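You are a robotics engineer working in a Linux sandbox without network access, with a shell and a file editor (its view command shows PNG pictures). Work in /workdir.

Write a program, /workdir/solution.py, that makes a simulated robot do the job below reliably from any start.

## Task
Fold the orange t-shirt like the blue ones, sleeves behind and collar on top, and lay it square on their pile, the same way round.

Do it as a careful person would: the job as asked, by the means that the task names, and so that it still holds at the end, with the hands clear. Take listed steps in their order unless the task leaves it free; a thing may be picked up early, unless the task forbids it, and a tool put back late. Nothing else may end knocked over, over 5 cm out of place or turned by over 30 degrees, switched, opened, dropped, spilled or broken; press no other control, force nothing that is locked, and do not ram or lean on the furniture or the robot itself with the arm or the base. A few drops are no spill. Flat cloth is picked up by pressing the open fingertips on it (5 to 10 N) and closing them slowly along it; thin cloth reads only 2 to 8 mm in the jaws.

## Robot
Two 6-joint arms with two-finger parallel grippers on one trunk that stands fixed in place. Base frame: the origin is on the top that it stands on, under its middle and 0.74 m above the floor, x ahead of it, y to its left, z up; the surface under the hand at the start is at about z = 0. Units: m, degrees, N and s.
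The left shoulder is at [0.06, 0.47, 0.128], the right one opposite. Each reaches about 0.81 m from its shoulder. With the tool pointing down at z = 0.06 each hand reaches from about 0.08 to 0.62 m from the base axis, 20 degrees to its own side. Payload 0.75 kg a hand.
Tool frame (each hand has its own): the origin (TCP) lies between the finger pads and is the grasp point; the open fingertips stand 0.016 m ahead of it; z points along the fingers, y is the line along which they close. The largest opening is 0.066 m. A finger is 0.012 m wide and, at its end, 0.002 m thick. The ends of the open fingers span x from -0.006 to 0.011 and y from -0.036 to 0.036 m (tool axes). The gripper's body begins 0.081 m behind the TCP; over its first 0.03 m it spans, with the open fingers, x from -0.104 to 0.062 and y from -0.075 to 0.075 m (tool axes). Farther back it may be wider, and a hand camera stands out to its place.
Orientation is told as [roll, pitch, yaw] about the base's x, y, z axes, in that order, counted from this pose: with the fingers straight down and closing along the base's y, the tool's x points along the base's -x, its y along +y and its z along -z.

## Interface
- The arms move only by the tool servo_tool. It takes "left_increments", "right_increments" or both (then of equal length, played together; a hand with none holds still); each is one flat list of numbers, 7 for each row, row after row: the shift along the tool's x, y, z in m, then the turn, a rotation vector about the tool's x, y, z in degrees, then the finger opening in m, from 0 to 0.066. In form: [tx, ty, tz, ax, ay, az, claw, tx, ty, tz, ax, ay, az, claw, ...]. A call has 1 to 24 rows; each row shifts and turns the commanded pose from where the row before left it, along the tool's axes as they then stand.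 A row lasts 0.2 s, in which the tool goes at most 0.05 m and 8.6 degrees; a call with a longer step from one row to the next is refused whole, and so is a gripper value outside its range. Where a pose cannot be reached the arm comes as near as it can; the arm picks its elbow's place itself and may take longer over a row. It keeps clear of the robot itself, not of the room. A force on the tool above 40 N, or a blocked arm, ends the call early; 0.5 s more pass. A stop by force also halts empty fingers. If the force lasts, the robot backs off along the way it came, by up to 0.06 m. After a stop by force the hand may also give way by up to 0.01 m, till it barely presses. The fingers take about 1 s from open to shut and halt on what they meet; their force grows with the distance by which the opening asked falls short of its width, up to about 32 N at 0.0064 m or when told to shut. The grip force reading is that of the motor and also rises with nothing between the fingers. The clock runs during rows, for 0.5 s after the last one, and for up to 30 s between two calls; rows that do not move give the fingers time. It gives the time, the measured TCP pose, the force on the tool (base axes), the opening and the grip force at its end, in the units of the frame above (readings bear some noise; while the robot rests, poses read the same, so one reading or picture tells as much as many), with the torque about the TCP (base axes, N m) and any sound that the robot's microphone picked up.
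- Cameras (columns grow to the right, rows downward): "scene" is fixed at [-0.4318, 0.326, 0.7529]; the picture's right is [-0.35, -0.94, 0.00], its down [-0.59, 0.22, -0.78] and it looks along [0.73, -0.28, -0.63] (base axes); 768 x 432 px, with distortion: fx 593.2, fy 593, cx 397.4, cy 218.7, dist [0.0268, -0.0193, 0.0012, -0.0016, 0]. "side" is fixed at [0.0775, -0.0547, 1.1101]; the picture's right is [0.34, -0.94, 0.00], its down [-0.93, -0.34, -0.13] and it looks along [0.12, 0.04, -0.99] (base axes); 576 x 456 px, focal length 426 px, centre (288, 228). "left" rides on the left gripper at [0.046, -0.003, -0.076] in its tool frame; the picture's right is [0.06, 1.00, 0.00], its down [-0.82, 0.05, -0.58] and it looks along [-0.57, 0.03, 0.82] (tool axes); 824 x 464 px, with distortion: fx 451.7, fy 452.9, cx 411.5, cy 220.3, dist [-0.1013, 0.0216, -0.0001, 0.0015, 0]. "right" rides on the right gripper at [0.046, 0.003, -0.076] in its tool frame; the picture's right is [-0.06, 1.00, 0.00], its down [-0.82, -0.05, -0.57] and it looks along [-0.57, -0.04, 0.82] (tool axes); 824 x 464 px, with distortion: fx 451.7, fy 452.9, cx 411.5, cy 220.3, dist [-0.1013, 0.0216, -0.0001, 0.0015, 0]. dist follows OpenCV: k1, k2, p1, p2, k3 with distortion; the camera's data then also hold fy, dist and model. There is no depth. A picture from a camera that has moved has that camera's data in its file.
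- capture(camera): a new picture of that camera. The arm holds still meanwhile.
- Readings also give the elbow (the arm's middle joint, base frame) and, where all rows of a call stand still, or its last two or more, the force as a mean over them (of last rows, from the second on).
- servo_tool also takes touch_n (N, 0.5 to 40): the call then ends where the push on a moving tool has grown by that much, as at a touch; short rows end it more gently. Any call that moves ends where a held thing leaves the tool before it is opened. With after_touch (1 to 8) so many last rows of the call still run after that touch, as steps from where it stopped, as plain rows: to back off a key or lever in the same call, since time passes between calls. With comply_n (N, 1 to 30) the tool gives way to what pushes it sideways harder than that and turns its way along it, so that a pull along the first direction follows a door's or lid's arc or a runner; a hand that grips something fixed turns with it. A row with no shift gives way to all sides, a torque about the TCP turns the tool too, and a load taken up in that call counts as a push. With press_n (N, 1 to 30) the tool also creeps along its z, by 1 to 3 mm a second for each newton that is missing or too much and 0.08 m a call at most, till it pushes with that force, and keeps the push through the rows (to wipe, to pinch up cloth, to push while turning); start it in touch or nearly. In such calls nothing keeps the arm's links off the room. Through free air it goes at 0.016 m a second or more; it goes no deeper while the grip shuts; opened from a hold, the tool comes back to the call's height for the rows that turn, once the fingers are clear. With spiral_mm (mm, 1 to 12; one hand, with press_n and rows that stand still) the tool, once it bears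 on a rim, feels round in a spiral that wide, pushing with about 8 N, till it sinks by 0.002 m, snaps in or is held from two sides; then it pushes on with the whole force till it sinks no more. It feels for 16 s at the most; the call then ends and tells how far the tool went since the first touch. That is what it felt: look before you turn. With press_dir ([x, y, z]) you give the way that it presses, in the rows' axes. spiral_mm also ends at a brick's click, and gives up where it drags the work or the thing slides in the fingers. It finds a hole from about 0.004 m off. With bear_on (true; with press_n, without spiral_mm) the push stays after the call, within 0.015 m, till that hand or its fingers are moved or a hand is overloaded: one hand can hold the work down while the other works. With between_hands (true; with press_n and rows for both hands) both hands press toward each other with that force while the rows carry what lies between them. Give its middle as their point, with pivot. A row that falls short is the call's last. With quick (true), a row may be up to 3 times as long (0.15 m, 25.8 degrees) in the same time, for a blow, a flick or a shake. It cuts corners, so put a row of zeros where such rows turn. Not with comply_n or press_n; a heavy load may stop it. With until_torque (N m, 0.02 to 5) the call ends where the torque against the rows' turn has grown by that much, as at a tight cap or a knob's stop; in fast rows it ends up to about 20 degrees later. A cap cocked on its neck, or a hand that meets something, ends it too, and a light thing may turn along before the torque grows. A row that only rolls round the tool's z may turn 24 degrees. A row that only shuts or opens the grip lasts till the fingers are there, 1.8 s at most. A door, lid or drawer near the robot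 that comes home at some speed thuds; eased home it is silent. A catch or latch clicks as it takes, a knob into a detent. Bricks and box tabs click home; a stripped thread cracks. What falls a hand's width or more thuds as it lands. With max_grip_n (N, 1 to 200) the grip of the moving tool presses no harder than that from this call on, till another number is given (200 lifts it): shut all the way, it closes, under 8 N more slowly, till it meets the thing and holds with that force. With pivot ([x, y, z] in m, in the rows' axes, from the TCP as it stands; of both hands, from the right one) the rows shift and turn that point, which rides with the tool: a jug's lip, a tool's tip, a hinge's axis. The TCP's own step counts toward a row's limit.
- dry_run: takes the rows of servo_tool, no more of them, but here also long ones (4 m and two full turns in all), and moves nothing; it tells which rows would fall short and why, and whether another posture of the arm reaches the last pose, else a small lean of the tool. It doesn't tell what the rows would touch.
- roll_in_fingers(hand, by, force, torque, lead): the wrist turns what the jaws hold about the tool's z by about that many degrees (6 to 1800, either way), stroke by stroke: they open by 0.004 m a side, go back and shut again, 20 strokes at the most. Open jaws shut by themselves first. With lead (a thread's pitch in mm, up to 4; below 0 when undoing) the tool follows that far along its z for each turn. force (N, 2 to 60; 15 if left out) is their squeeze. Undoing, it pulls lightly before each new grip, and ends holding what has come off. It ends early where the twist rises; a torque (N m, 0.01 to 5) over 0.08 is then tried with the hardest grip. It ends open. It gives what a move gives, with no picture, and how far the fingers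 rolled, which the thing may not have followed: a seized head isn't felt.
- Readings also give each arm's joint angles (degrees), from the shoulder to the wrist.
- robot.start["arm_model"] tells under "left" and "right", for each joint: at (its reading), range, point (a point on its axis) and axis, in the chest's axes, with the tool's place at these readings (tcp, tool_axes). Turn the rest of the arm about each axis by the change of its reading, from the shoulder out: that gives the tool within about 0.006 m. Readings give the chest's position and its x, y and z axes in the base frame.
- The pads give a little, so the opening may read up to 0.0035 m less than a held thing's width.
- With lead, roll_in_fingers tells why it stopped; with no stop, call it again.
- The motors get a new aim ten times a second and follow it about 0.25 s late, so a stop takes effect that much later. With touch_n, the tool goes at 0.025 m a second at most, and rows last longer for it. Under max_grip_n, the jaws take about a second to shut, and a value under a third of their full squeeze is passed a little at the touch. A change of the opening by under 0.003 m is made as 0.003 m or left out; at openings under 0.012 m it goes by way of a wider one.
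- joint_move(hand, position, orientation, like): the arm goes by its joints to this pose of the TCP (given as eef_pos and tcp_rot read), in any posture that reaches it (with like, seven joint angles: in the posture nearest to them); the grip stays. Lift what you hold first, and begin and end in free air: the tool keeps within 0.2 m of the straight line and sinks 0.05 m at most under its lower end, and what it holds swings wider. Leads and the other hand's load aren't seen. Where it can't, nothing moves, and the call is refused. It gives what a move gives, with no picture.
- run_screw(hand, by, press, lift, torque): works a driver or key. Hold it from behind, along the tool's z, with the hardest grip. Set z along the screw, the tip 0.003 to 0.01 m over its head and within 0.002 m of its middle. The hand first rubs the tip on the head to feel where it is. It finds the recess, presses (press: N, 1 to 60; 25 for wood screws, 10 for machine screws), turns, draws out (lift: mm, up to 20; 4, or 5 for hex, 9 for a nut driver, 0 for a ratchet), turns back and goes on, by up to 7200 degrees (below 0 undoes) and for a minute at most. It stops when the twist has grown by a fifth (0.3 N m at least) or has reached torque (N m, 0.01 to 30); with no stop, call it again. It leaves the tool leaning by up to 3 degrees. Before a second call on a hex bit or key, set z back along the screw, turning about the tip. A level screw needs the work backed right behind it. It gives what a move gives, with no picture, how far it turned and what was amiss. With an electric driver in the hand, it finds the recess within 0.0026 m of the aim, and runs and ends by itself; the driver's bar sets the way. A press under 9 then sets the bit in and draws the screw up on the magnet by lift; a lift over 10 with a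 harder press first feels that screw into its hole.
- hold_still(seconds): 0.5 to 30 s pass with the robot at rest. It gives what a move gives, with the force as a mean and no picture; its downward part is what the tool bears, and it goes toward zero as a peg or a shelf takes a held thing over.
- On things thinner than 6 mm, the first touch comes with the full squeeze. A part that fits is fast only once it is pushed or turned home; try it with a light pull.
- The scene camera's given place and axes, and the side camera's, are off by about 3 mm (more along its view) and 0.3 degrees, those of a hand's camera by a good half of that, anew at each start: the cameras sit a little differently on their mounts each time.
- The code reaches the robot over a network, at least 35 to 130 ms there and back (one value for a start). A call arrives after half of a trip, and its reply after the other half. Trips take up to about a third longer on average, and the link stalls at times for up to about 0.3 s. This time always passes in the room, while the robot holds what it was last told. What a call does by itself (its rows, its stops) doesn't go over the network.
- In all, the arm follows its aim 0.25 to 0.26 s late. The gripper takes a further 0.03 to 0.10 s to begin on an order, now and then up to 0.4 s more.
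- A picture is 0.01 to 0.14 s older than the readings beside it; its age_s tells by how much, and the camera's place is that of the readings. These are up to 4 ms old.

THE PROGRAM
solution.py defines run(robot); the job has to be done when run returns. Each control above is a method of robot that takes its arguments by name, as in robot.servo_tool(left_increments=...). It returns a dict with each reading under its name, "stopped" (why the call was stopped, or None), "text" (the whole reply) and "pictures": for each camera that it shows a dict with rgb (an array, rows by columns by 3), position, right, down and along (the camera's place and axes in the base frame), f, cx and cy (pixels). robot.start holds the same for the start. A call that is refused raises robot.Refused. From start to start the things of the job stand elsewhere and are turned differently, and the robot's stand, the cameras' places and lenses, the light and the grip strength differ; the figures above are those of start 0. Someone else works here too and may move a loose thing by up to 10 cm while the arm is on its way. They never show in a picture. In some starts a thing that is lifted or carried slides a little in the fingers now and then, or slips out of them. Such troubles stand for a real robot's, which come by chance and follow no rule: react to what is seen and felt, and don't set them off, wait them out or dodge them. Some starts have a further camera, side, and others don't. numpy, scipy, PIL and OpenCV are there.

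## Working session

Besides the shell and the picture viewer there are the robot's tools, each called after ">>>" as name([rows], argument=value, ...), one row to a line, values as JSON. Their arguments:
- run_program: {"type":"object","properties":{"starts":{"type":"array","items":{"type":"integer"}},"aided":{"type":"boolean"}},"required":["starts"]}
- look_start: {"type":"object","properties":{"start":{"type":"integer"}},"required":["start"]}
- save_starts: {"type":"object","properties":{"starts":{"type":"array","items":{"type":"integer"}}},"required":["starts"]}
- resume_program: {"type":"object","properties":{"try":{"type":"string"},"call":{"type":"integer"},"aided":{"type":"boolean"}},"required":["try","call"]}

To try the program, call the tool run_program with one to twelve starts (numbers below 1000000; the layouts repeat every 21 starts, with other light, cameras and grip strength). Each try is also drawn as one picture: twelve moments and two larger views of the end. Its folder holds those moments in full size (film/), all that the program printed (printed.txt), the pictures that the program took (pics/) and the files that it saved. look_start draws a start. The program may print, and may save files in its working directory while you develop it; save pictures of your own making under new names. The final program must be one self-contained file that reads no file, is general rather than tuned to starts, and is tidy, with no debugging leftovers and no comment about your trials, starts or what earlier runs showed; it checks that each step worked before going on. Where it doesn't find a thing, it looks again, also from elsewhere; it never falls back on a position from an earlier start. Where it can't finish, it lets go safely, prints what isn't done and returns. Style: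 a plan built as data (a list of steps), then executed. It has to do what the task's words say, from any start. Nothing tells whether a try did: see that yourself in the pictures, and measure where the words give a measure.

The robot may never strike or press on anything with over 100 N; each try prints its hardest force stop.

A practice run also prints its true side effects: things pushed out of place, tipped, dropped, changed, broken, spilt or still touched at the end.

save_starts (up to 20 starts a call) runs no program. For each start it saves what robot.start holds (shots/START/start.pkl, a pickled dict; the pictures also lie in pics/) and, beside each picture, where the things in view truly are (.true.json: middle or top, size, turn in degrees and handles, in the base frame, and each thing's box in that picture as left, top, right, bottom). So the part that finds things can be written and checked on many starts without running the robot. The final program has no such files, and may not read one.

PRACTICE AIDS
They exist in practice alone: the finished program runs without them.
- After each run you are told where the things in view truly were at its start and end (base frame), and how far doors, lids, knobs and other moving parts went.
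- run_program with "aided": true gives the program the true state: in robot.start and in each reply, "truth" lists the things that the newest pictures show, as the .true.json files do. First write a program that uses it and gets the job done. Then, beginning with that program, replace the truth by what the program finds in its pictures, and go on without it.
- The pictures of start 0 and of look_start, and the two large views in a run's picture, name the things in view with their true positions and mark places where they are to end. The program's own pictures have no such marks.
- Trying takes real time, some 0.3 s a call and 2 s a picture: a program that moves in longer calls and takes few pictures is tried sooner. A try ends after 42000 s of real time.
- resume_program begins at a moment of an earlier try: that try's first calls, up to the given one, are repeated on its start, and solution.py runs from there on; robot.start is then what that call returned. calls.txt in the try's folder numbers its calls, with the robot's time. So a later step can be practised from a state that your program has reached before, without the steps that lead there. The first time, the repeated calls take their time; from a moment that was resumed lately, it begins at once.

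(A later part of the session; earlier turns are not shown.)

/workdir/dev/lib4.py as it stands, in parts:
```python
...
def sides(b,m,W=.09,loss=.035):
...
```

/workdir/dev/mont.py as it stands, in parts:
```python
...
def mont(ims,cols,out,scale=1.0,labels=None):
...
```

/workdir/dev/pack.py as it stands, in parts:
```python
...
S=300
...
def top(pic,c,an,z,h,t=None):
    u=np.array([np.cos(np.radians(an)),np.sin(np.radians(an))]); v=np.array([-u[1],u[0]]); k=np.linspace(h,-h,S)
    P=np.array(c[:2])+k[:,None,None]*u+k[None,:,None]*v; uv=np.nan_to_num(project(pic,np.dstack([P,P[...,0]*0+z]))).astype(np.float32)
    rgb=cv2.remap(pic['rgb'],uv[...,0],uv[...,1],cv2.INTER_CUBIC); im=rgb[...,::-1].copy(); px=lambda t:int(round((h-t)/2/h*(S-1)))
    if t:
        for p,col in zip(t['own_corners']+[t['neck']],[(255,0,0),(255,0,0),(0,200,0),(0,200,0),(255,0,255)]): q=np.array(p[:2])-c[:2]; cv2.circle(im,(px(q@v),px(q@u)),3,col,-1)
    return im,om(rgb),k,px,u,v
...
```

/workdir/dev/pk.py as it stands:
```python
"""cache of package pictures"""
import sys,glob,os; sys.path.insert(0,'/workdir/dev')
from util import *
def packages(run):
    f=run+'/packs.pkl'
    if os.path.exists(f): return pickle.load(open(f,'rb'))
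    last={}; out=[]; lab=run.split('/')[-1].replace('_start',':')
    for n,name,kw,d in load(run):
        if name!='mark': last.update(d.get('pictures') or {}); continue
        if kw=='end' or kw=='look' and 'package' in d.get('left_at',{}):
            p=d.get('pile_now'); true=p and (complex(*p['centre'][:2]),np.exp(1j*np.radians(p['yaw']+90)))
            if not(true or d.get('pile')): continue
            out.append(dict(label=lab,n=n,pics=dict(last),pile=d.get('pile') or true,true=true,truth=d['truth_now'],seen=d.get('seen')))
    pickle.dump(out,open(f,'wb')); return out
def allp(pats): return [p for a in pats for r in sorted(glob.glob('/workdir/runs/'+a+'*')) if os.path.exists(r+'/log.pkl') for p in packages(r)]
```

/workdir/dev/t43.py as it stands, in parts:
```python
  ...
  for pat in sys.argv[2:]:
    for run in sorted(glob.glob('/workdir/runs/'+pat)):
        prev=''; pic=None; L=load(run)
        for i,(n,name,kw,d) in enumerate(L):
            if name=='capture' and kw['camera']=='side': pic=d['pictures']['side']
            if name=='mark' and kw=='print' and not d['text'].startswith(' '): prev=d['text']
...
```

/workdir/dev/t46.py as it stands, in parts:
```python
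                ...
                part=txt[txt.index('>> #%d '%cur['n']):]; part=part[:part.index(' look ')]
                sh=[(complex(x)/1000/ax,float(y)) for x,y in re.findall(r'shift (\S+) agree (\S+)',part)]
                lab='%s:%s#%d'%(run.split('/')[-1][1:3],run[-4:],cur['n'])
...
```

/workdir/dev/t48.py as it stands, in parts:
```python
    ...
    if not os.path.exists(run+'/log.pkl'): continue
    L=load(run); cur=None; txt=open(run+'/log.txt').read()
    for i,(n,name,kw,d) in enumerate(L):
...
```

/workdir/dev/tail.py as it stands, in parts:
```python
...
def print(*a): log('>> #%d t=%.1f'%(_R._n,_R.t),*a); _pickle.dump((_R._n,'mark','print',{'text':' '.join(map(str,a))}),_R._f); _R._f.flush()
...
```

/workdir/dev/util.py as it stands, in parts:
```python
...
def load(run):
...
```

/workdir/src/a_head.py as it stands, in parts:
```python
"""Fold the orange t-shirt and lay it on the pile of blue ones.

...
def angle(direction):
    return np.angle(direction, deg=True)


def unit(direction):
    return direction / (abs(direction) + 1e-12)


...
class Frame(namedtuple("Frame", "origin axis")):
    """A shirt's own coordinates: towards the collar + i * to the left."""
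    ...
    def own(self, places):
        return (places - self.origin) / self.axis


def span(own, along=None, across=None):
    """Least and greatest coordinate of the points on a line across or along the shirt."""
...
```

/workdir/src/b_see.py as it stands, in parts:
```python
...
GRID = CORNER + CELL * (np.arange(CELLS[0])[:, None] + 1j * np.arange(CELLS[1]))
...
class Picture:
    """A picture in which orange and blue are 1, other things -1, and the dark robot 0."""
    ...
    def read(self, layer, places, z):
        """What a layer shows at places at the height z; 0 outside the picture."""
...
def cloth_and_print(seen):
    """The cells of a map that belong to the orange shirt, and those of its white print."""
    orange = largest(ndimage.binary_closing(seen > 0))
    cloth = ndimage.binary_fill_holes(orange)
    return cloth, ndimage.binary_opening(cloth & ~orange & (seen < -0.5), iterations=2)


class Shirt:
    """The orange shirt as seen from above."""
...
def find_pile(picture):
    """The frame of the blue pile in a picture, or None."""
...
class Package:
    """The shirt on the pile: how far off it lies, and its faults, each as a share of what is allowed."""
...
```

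View /workdir/view/b.png

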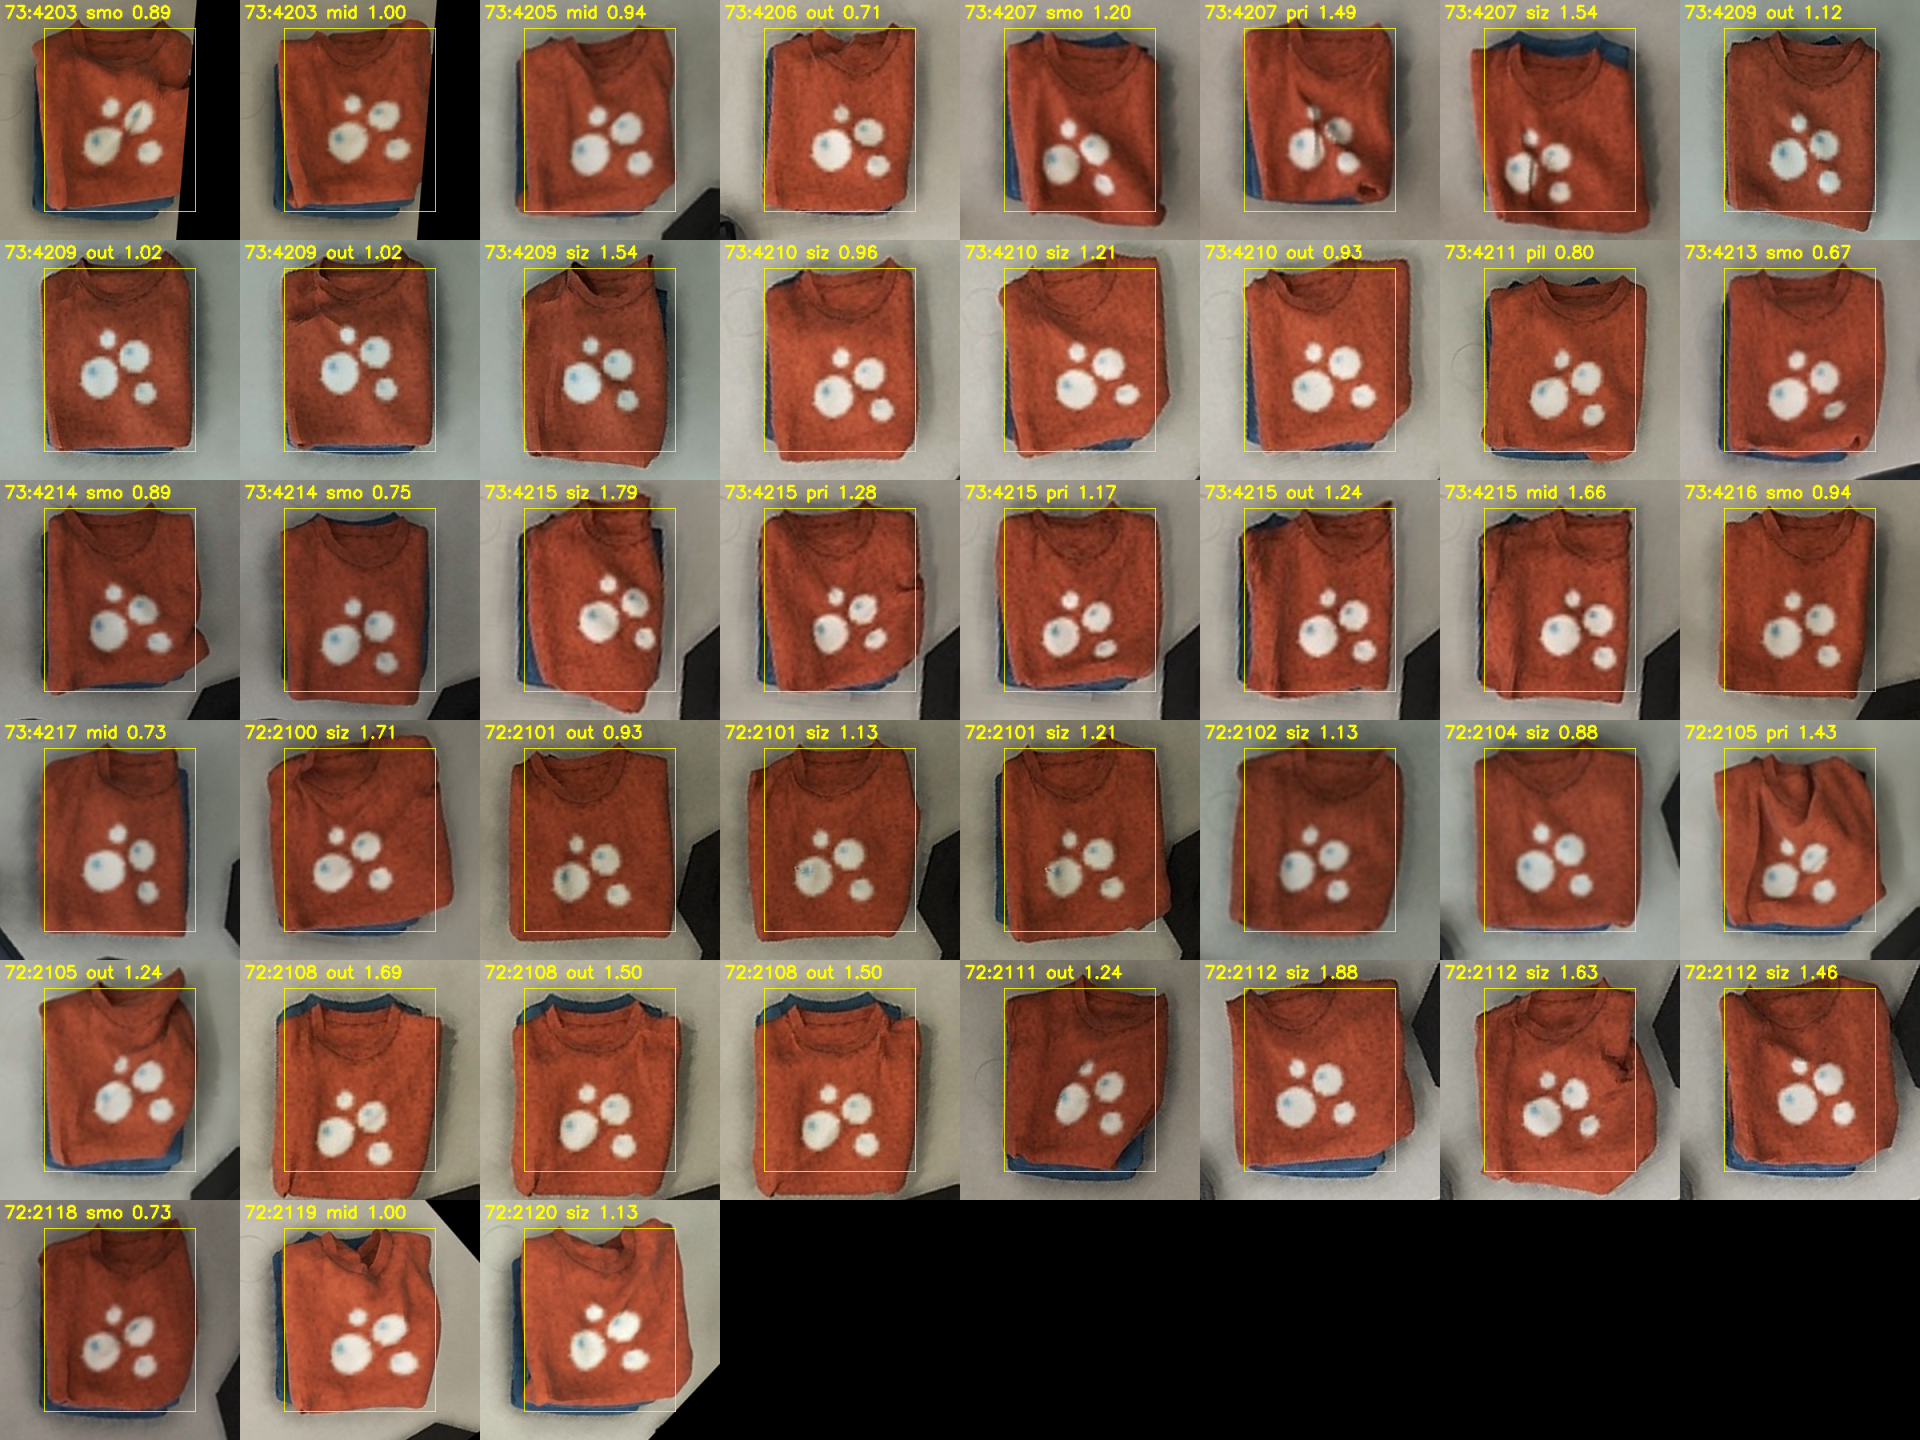

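```bash
cd /workdir/dev; cat > t51.py <<'E'
"""collar finder on logged packages"""
from pk import *
sys.path.insert(0,'/workdir'); import solution as S
from scipy import ndimage
from pack import top
ims=[];labs=[]
for p in allp(sys.argv[1:]):
    pile=S.Frame(*p['pile']); pic=S.Picture(p['pics']['side']); k=S.Package(pic,pile)
    if k.offset is None: continue
    pl=k.places; ends=np.median([S.span(pl,across=b) for b in(-.06,-.045,.045,.06)],0); sides=np.median([S.span(pl,along=a) for a in(-.08,-.04,0,.04)],0)
    st=np.arange(-.2,.2,.002); own=st[:,None]+1j*st
    og,sh=(pic.read(l,pile(own),S.PACKAGE_TOP) for l in(pic.orange,pic.shade)); inner=ndimage.binary_erosion(og>.9,iterations=2)
    cloth,white=S.cloth_and_print(og); pr=own[white].mean()
    def score(c):
        d=own[inner]-c; r=np.hypot(d.real/.036,d.imag/.04)
        return np.median(sh[inner][(r>1.25)&(r<1.7)])-np.mean(sh[inner][r<1])
    C=ends[1]-.012+1j*np.arange(-.05,.051,.002); s=np.array([score(c) for c in C]); c=C[np.nanargmax(s)]
    t=p['truth']; tn=pile.own(complex(*t['neck'][:2])) if t else np.nan*1j
    print('%-9s collar %4.0f contrast %.2f print %4.0f truth %4.0f'%(p['label'],(c.imag-sides.mean())*1e3,np.nanmax(s),(pr.imag-.005-sides.mean())*1e3,(tn.imag-sides.mean())*1e3))
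    im,m,_,px,u,v=top(p['pics']['side'],(pile.origin.real,pile.origin.imag),S.angle(pile.axis),.055,.15); cv2.circle(im,(px(c.imag),px(c.real)),4,(0,255,255),-1); ims.append(im[:200]); labs.append('%s %.0f'%(p['label'][1:],(c.imag-sides.mean())*1e3))
mont(ims,8,'/workdir/view/b.png',.8,labs)
E
python3 t51.py 073 072 2>&1 | grep -v -i warn | paste - - | cut -c1-130
```

```text
073:4203  collar   40 contrast 0.26 print  -16 truth  nan	073:4203  collar    2 contrast 0.26 print  -20 truth  nan
073:4205  collar   -4 contrast 0.31 print  -19 truth  nan	073:4206  collar  -16 contrast 0.26 print  -14 truth  nan
073:4207  collar   37 contrast 0.13 print    7 truth  nan	073:4207  collar   38 contrast 0.17 print   -4 truth  nan
073:4207  collar    5 contrast 0.16 print   21 truth  nan	073:4209  collar  -19 contrast 0.19 print  -11 truth  nan
073:4209  collar   48 contrast 0.12 print   -4 truth  nan	073:4209  collar   -6 contrast 0.10 print   -4 truth  nan
073:4209  collar    2 contrast 0.17 print  -10 truth  nan	073:4210  collar   52 contrast 0.10 print  -15 truth  nan
073:4210  collar   60 contrast 0.09 print  -11 truth  nan	073:4210  collar   22 contrast 0.22 print   -3 truth  nan
073:4211  collar  -15 contrast 0.30 print   -8 truth  nan	073:4213  collar   34 contrast 0.25 print   -3 truth  nan
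073:4214  collar  -11 contrast 0.15 print   -8 truth  nan	073:4214  collar   26 contrast 0.14 print  -12 truth  nan
073:4215  collar    9 contrast 0.19 print  -29 truth  nan	073:4215  collar   40 contrast 0.24 print  -10 truth  nan
073:4215  collar   38 contrast 0.20 print   -1 truth  nan	073:4215  collar  -30 contrast 0.28 print  -23 truth  nan
073:4215  collar  -38 contrast 0.17 print  -33 truth  nan	073:4216  collar  -19 contrast 0.16 print  -13 truth  nan
073:4217  collar  -19 contrast 0.23 print  -15 truth  nan	072:2100  collar   -7 contrast 0.20 print    9 truth   23
072:2101  collar    0 contrast 0.14 print   -2 truth   14	072:2101  collar  -27 contrast 0.14 print   -4 truth  -13
072:2101  collar   -9 contrast 0.11 print   -2 truth   20	072:2102  collar   40 contrast 0.08 print   -2 truth  -37
072:2104  collar   12 contrast 0.16 print    3 truth   19	072:2105  collar   11 contrast 0.12 print   -4 truth   -7
072:2105  collar   13 contrast 0.16 print  -20 truth  -25	072:2108  collar   46 contrast 0.11 print   -2 truth   -4
072:2108  collar   -1 contrast 0.05 print   -6 truth   -1	072:2108  collar  -52 contrast 0.09 print   -6 truth    1
072:2111  collar  -36 contrast 0.20 print  -14 truth  -46	072:2112  collar  -36 contrast 0.13 print    7 truth   37
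072:2112  collar   58 contrast 0.11 print    6 truth   -4	072:2112  collar   64 contrast 0.22 print   -8 truth   27
072:2118  collar    9 contrast 0.21 print   -6 truth  -21	072:2119  collar   11 contrast 0.33 print  -20 truth   10
072:2120  collar    2 contrast 0.19 print   -8 truth   13	
```

View /workdir/view/b.png

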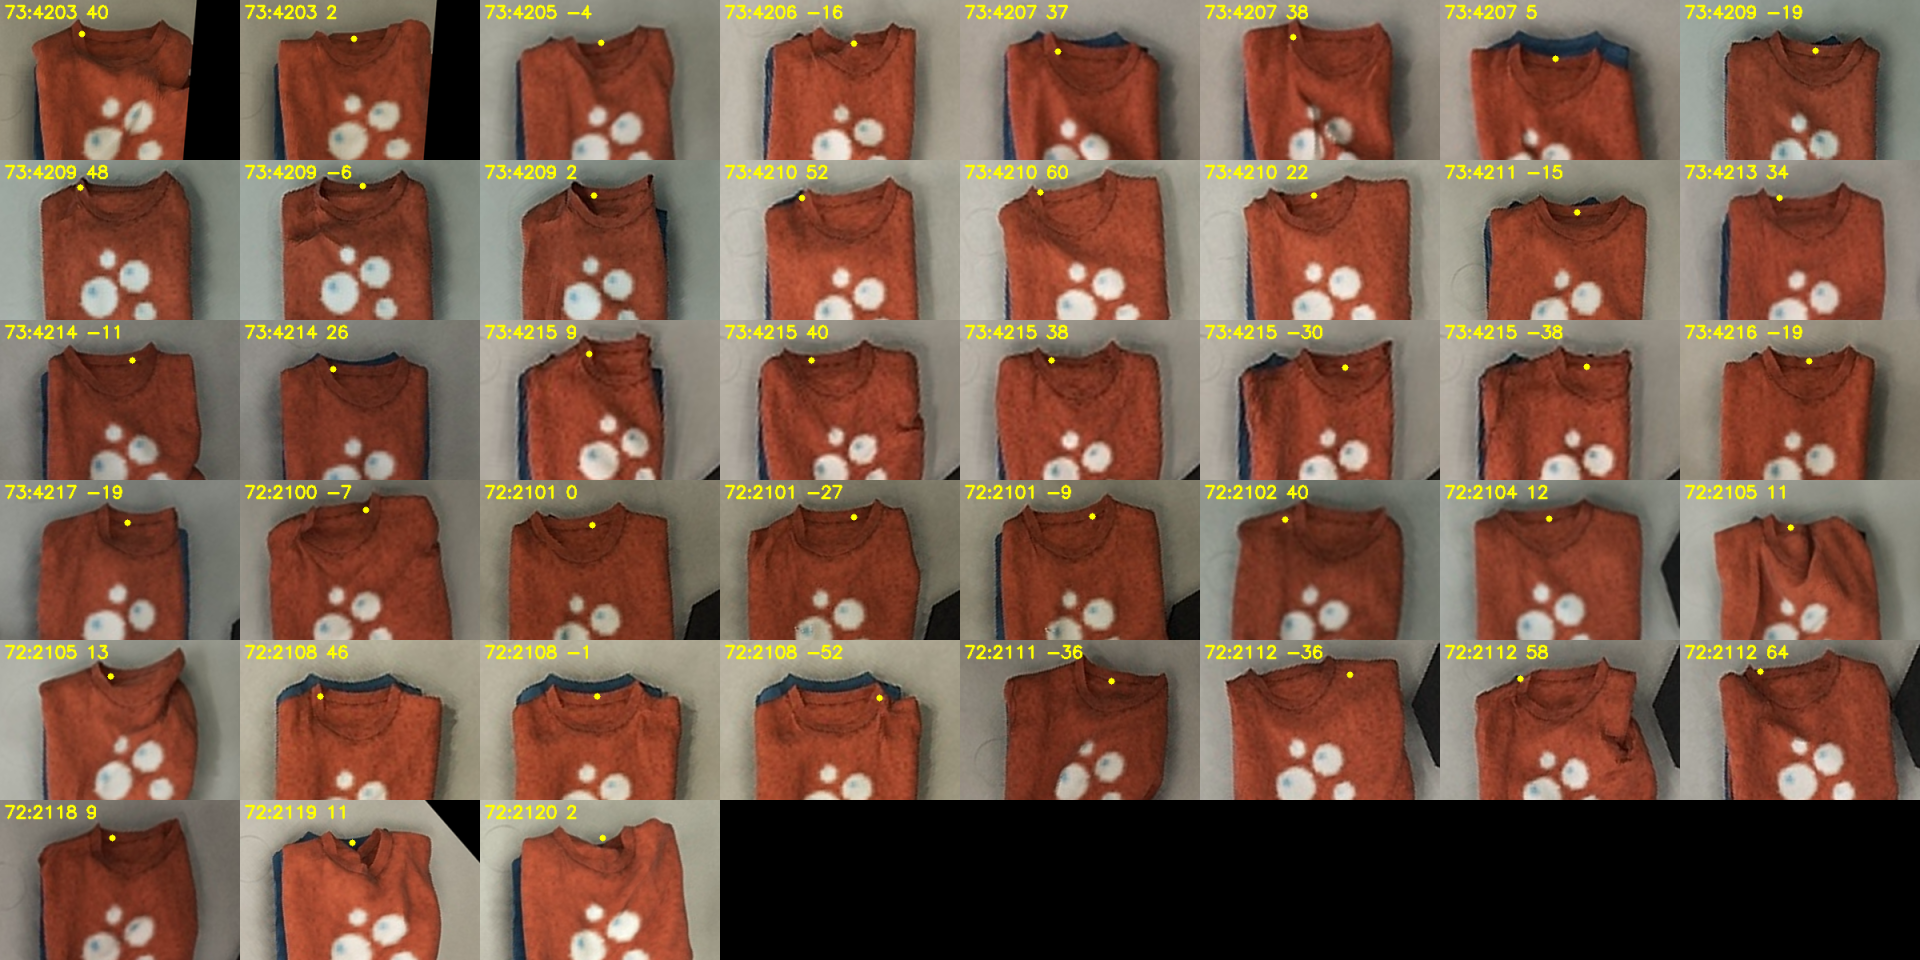

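```bash
cd /workdir/dev; python3 - <<'E'
s=open('t51.py').read()
i=s.index('    def score(c):'); j=s.index("    t=p['truth']")
s=s[:i]+'''    across=np.arange(-.13,.13,.002); prof=np.array([S.span(pl,across=a)[1] for a in across])
    def score(c,w):
        tips=np.interp([c-w,c+w],across,prof); d=np.arange(-.5,.51,.1)*w
        return tips.mean()-np.interp(c+d,across,prof).mean()
    C=[(c,w) for c in sides.mean()+np.arange(-.05,.051,.002) for w in np.arange(.036,.058,.002)]; s=np.array([score(*c) for c in C]); c=ends[1]-.02+1j*C[np.argmax(s)][0]
'''+s[j:]
s=s.replace('contrast %.2f','dip %.3f')
open('t51.py','w').write(s)
E
python3 t51.py 073 072 2>&1 | grep -v -i warn | paste - - | cut -c1-130
```

```text
073:4203  collar   -8 dip 0.011 print  -16 truth  nan	073:4203  collar  -10 dip 0.007 print  -20 truth  nan
073:4205  collar   -6 dip 0.011 print  -19 truth  nan	073:4206  collar  -16 dip 0.012 print  -14 truth  nan
073:4207  collar   -8 dip 0.010 print    7 truth  nan	073:4207  collar  -18 dip 0.009 print   -4 truth  nan
073:4207  collar    0 dip 0.011 print   21 truth  nan	073:4209  collar  -22 dip 0.010 print  -11 truth  nan
073:4209  collar   -8 dip 0.014 print   -4 truth  nan	073:4209  collar   -6 dip 0.011 print   -4 truth  nan
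073:4209  collar  -24 dip 0.008 print  -10 truth  nan	073:4210  collar   -2 dip 0.010 print  -15 truth  nan
073:4210  collar   26 dip 0.010 print  -11 truth  nan	073:4210  collar   30 dip 0.009 print   -3 truth  nan
073:4211  collar  -22 dip 0.009 print   -8 truth  nan	073:4213  collar    8 dip 0.014 print   -3 truth  nan
073:4214  collar   16 dip 0.012 print   -8 truth  nan	073:4214  collar  -12 dip 0.010 print  -12 truth  nan
073:4215  collar  -22 dip 0.007 print  -29 truth  nan	073:4215  collar   28 dip 0.009 print  -10 truth  nan
073:4215  collar   10 dip 0.013 print   -1 truth  nan	073:4215  collar  -28 dip 0.010 print  -23 truth  nan
073:4215  collar  -48 dip 0.007 print  -33 truth  nan	073:4216  collar  -18 dip 0.011 print  -13 truth  nan
073:4217  collar  -34 dip 0.007 print  -15 truth  nan	072:2100  collar   18 dip 0.005 print    9 truth   23
072:2101  collar   20 dip 0.011 print   -2 truth   14	072:2101  collar   -6 dip 0.009 print   -4 truth  -13
072:2101  collar   26 dip 0.012 print   -2 truth   20	072:2102  collar  -34 dip 0.005 print   -2 truth  -37
072:2104  collar   20 dip 0.005 print    3 truth   19	072:2105  collar   -4 dip 0.008 print   -4 truth   -7
072:2105  collar  -22 dip 0.014 print  -20 truth  -25	072:2108  collar   -2 dip 0.007 print   -2 truth   -4
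072:2108  collar   -2 dip 0.009 print   -6 truth   -1	072:2108  collar    4 dip 0.007 print   -6 truth    1
072:2111  collar  -50 dip 0.009 print  -14 truth  -46	072:2112  collar   42 dip 0.005 print    7 truth   37
072:2112  collar   -6 dip 0.004 print    6 truth   -4	072:2112  collar   30 dip 0.010 print   -8 truth   27
072:2118  collar  -18 dip 0.009 print   -6 truth  -21	072:2119  collar    8 dip 0.015 print  -20 truth   10
072:2120  collar    2 dip 0.019 print   -8 truth   13	
```

View /workdir/view/b.png

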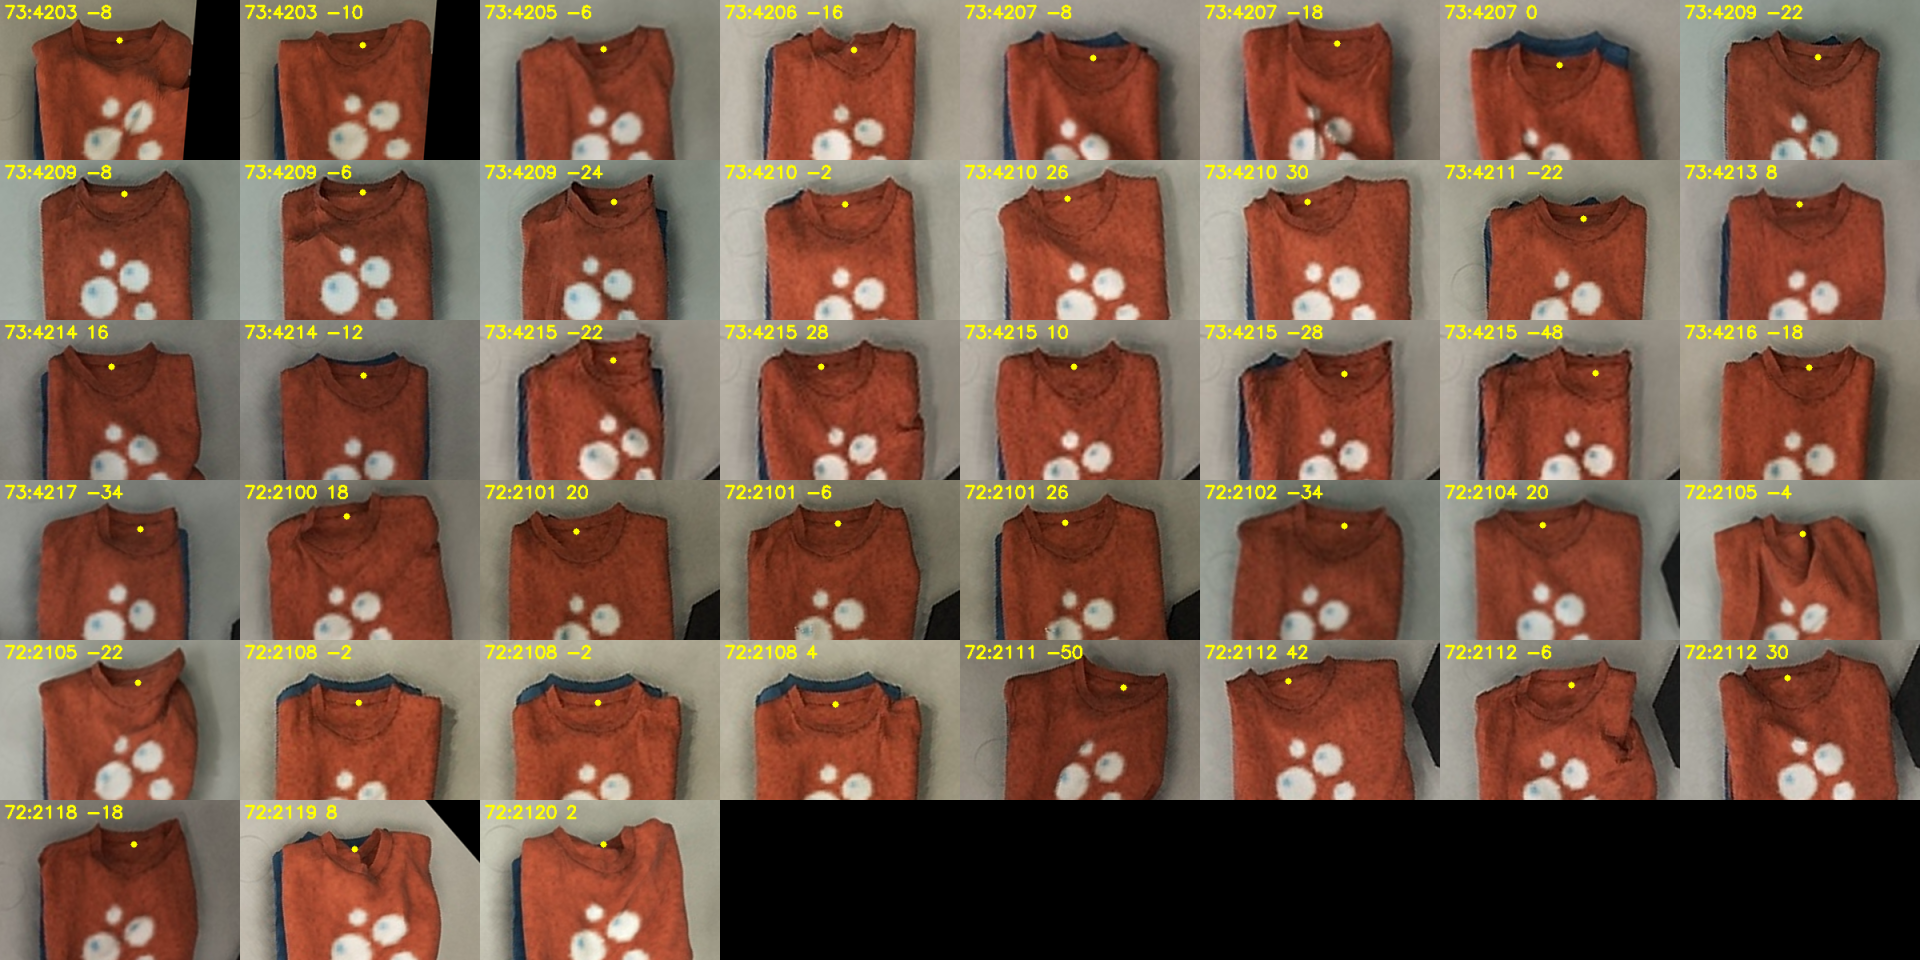

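```bash
cd /workdir/dev; cat > t52.py <<'E'
"""each Z: halved neck offset vs collar offset in the package"""
from t43 import *
import re, types, os
def notch(pl,mid):
    across=np.arange(-.2,.2,.002); prof=np.array([S.span(pl,across=a)[1] for a in across])
    def score(c,w):
        tips=np.interp([c-w,c+w],across,prof); d=np.arange(-.5,.51,.1)*w
        return tips.mean()-np.interp(c+d,across,prof).mean()
    return max([(c,w) for c in mid+np.arange(-.05,.051,.002) for w in np.arange(.036,.058,.002)],key=lambda c:score(*c))
rows=[]
for pat in sys.argv[1:]:
  for run in sorted(glob.glob('/workdir/runs/'+pat)):
    L=load(run); txt=open(run+'/log.txt').read(); cur=None
    for i,(n,name,kw,d) in enumerate(L):
        if name=='capture' and kw['camera']=='side': sd=d['pictures']['side']
        if name=='mark' and kw=='print' and not d['text'].startswith(' '):
            cur=dict(n=n,side=sd,hang=[],before=last) if d['text'].startswith('lay it on') else None
        if cur and name=='mark' and kw=='grips': cur['g']={**d['grips'],**cur.get('g',{})}; cur['k']=cur.get('k',0)+1
        if cur and name=='mark' and kw=='hang': cur['hang'].append(0)
        if name=='mark' and kw=='look':
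            last=d
            if cur and len(cur['hang'])==2:
                a=S.Shirt(cur['before']['seen']/100.); g=cur['g']; l,r=g['left'][0],g['right'][0]; ax=S.unit(l-r); P=S.Frame(r-ax*(.02+.102j),ax); pile=S.Frame(*d['pile'])
                part=txt[txt.index('>> #%d '%cur['n']):]; part=part[:part.index(' look ')]
                sh=[(complex(x)/1000/ax,float(y)) for x,y in re.findall(r'shift (\S+) agree (\S+)',part)]
                k=part[:part.index(' grips ')].count('shift '); sh=sh[k-2:k]
                pic=S.Picture(sd); pile=S.find_pile(pic) if 0 else pile; K=S.Package(pic,pile)
                if K.offset is None: cur=None; continue
                pl=K.places; own=P.own(a.places); nk,w=notch(own,0)
                sides=np.median([S.span(pl,along=x) for x in(-.08,-.04,0,.04)],0); c,w2=notch(pl,sides.mean())
                cl,wh=S.cloth_and_print(pic.read(pic.orange,S.GRID,S.PACKAGE_TOP)); pr=pile.own(S.GRID[wh].mean())
                lo,hi=S.span(pl,along=-.08),S.span(pl,along=.05); e=[S.span(pl,across=x)[0] for x in(.06,-.06)]
                row=[nk,P.own(a.print).imag,sh[0][0].imag,sh[1][0].imag,c-sides.mean(),pr.imag-sides.mean(),hi[1]-c,c-hi[0],lo[1]-pr.imag,pr.imag-lo[0],hi[1]-lo[1],hi[0]-lo[0],e[0]-e[1]]
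                rows.append(row); print('%s:%s#%-3d'%(run.split('/')[-1][1:3],run[-4:],cur['n']),'halved neck %4.0f print %3.0f | shift %3.0f %3.0f | collar %4.0f print %4.0f | collar to L %3.0f R %3.0f print to L %3.0f R %3.0f | slope L %3.0f R %3.0f crease %3.0f'%tuple(np.array(row)*1e3))
            cur=None
R=np.array(rows)*1e3; np.set_printoptions(precision=2,suppress=True,linewidth=200); print(R.mean(0)); print(R.std(0)); print(np.corrcoef(R.T)[[0,1,4]]); np.save('/tmp/z52.npy',R)
E
python3 t52.py '073*' '072*' 2>&1 | cut -c1-170
```

```text
73:4203#552 halved neck  -14 print  12 | shift  -3   1 | collar   -8 print  -11 | collar to L 104 R  86 print to L  91 R  73 | slope L  16 R -10 crease -12
73:4203#691 halved neck    8 print   6 | shift  -2   4 | collar  -10 print  -15 | collar to L 104 R  82 print to L  93 R  67 | slope L  16 R -10 crease  -4
73:4205#101 halved neck    0 print   7 | shift   1   6 | collar   -6 print  -14 | collar to L 105 R  88 print to L 104 R  80 | slope L   8 R   0 crease -12
73:4206#105 halved neck   -4 print   6 | shift   3   6 | collar  -16 print   -9 | collar to L 100 R  76 print to L 105 R  73 | slope L -12 R -10 crease  -2
73:4207#503 halved neck   -6 print   8 | shift   1   6 | collar   -8 print   12 | collar to L 105 R  83 print to L  69 R 107 | slope L  16 R   4 crease  16
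73:4207#594 halved neck  -16 print   3 | shift   1   8 | collar  -18 print    1 | collar to L 114 R  70 print to L  73 R  87 | slope L  22 R  -2 crease   4
73:4207#680 halved neck   -8 print  17 | shift   1  21 | collar    0 print   26 | collar to L 110 R  93 print to L  62 R 134 | slope L  22 R  16 crease  12
73:4209#143 halved neck   -2 print   3 | shift  -2   3 | collar  -22 print   -6 | collar to L 115 R  73 print to L  99 R  87 | slope L   0 R  -2 crease  22
73:4209#344 halved neck   -6 print  15 | shift  -2   4 | collar   -8 print    2 | collar to L 102 R  82 print to L  84 R  94 | slope L   8 R   2 crease  -4
73:4209#536 halved neck  -20 print  10 | shift  -3   4 | collar  -24 print   -5 | collar to L 114 R  60 print to L  93 R  83 | slope L   2 R   4 crease  12
73:4210#152 halved neck  -16 print   5 | shift   5  14 | collar   -2 print  -11 | collar to L  99 R  88 print to L  97 R  81 | slope L  10 R   2 crease  -2
73:4210#526 halved neck   -2 print   2 | shift   2  13 | collar   26 print   -5 | collar to L  79 R 122 print to L 100 R  76 | slope L  10 R -14 crease -24
73:4210#804 halved neck    4 print   9 | shift   1  11 | collar   30 print    2 | collar to L  73 R 128 print to L  89 R  79 | slope L  12 R -20 crease -10
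73:4211#417 halved neck  -10 print  10 | shift  -3  -3 | collar  -22 print   -3 | collar to L 116 R  79 print to L 102 R  86 | slope L  -6 R -12 crease  18
73:4213#123 halved neck    6 print   4 | shift   3   7 | collar    8 print    3 | collar to L  86 R 104 print to L  93 R  89 | slope L  -2 R -10 crease   2
73:4214#297 halved neck   20 print  10 | shift   1  -2 | collar   16 print   -3 | collar to L  80 R 107 print to L  97 R  91 | slope L   2 R   4 crease -10
73:4214#700 halved neck    6 print  10 | shift   1   3 | collar  -12 print   -7 | collar to L 101 R  80 print to L  90 R  78 | slope L   6 R  -6 crease   6
73:4215#137 halved neck  -32 print   9 | shift   0  12 | collar  -22 print  -24 | collar to L 111 R  59 print to L  97 R  57 | slope L  16 R   0 crease   6
73:4215#388 halved neck    8 print   4 | shift   3   7 | collar   28 print   -5 | collar to L  76 R 126 print to L  89 R  79 | slope L  20 R -14 crease -16
73:4215#491 halved neck   -8 print   7 | shift   0   3 | collar   10 print    5 | collar to L  96 R 110 print to L  81 R 101 | slope L  20 R  -4 crease -12
73:4215#653 halved neck  -34 print   9 | shift   4  10 | collar  -28 print  -18 | collar to L 125 R  62 print to L 108 R  68 | slope L   6 R  -4 crease -10
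73:4215#749 halved neck  -46 print   5 | shift   1  10 | collar  -48 print  -28 | collar to L 145 R  44 print to L 121 R  61 | slope L   4 R  -2 crease   6
73:4216#105 halved neck    0 print   5 | shift  -0  -4 | collar  -18 print   -8 | collar to L 108 R  79 print to L 101 R  77 | slope L  -4 R -12 crease   6
73:4217#163 halved neck  -18 print  13 | shift   2   6 | collar  -34 print  -10 | collar to L 126 R  53 print to L  99 R  83 | slope L   2 R   6 crease   4
72:2100#568 halved neck    8 print  15 | shift  -2   0 | collar   18 print   14 | collar to L  94 R 119 print to L  92 R 124 | slope L   6 R  10 crease -12
72:2101#141 halved neck    6 print   6 | shift  -3 -17 | collar   20 print    3 | collar to L  83 R 118 print to L  99 R 107 | slope L   0 R   6 crease  -6
72:2101#435 halved neck  -16 print  11 | shift  -0 -13 | collar   -6 print    1 | collar to L 112 R  99 print to L  99 R  97 | slope L   6 R  -8 crease  -4
72:2101#526 halved neck    4 print   5 | shift  -4 -16 | collar   26 print    3 | collar to L  79 R 123 print to L  94 R 112 | slope L   8 R  12 crease -18
72:2102#190 halved neck  -22 print   6 | shift  -6 -12 | collar  -34 print    3 | collar to L 131 R  76 print to L 104 R  94 | slope L -10 R -18 crease   4
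72:2104#151 halved neck   12 print   8 | shift  -3   1 | collar   20 print    8 | collar to L  83 R 124 print to L  93 R 107 | slope L   2 R  -4 crease  -4
72:2105#124 halved neck    2 print  11 | shift   1   4 | collar   -4 print    1 | collar to L 108 R  89 print to L  90 R  96 | slope L  12 R   2 crease  -2
72:2105#477 halved neck  -24 print   1 | shift   3   6 | collar  -22 print  -15 | collar to L 117 R  73 print to L 100 R  48 | slope L  10 R -32 crease -18
72:2108#151 halved neck    4 print   5 | shift  -0 -20 | collar   -2 print    3 | collar to L 100 R 104 print to L  99 R  95 | slope L  -4 R -14 crease   2
72:2111#342 halved neck  -30 print   6 | shift   7   3 | collar  -50 print  -10 | collar to L 145 R  56 print to L 108 R  46 | slope L  -4 R -50 crease -22
72:2112#237 halved neck   26 print  11 | shift   3   1 | collar   42 print   12 | collar to L  70 R 146 print to L  94 R 102 | slope L   6 R -14 crease -10
72:2112#489 halved neck  -10 print  14 | shift   1   3 | collar   -6 print   11 | collar to L 117 R  82 print to L  93 R 123 | slope L   6 R  24 crease  16
72:2112#577 halved neck    2 print  -1 | shift   4   4 | collar   30 print   -2 | collar to L  81 R 130 print to L  99 R  97 | slope L  14 R   0 crease   6
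72:2118#216 halved neck  -26 print   9 | shift   1  -1 | collar  -18 print   -1 | collar to L 118 R  75 print to L  90 R  84 | slope L  10 R  -8 crease   0
72:2119#150 halved neck   -6 print   4 | shift  -1   7 | collar    8 print  -15 | collar to L  91 R  97 print to L 102 R  72 | slope L  12 R  -2 crease  -8
72:2120#218 halved neck    4 print   3 | shift   3   1 | collar    2 print   -3 | collar to L 105 R 100 print to L  99 R  99 | slope L  10 R   4 crease  -4
[ -6.4    7.51   0.57   2.51  -4.1   -3.   102.91  90.84  94.86  87.29   6.95  -4.65  -2.1 ]
[15.03  3.99  2.67  8.31 21.71 10.47 18.01 24.05 10.46 19.06  8.31 12.56 10.95]
[[ 1.   -0.   -0.12 -0.24  0.79  0.5  -0.82  0.79 -0.28  0.48  0.    0.17 -0.15]
 [-0.    1.   -0.22  0.08 -0.07  0.4   0.13 -0.11 -0.35  0.42  0.04  0.39  0.18]
 [ 0.79 -0.07 -0.04 -0.09  1.    0.49 -0.96  0.97 -0.31  0.5   0.31  0.23 -0.36]]
```

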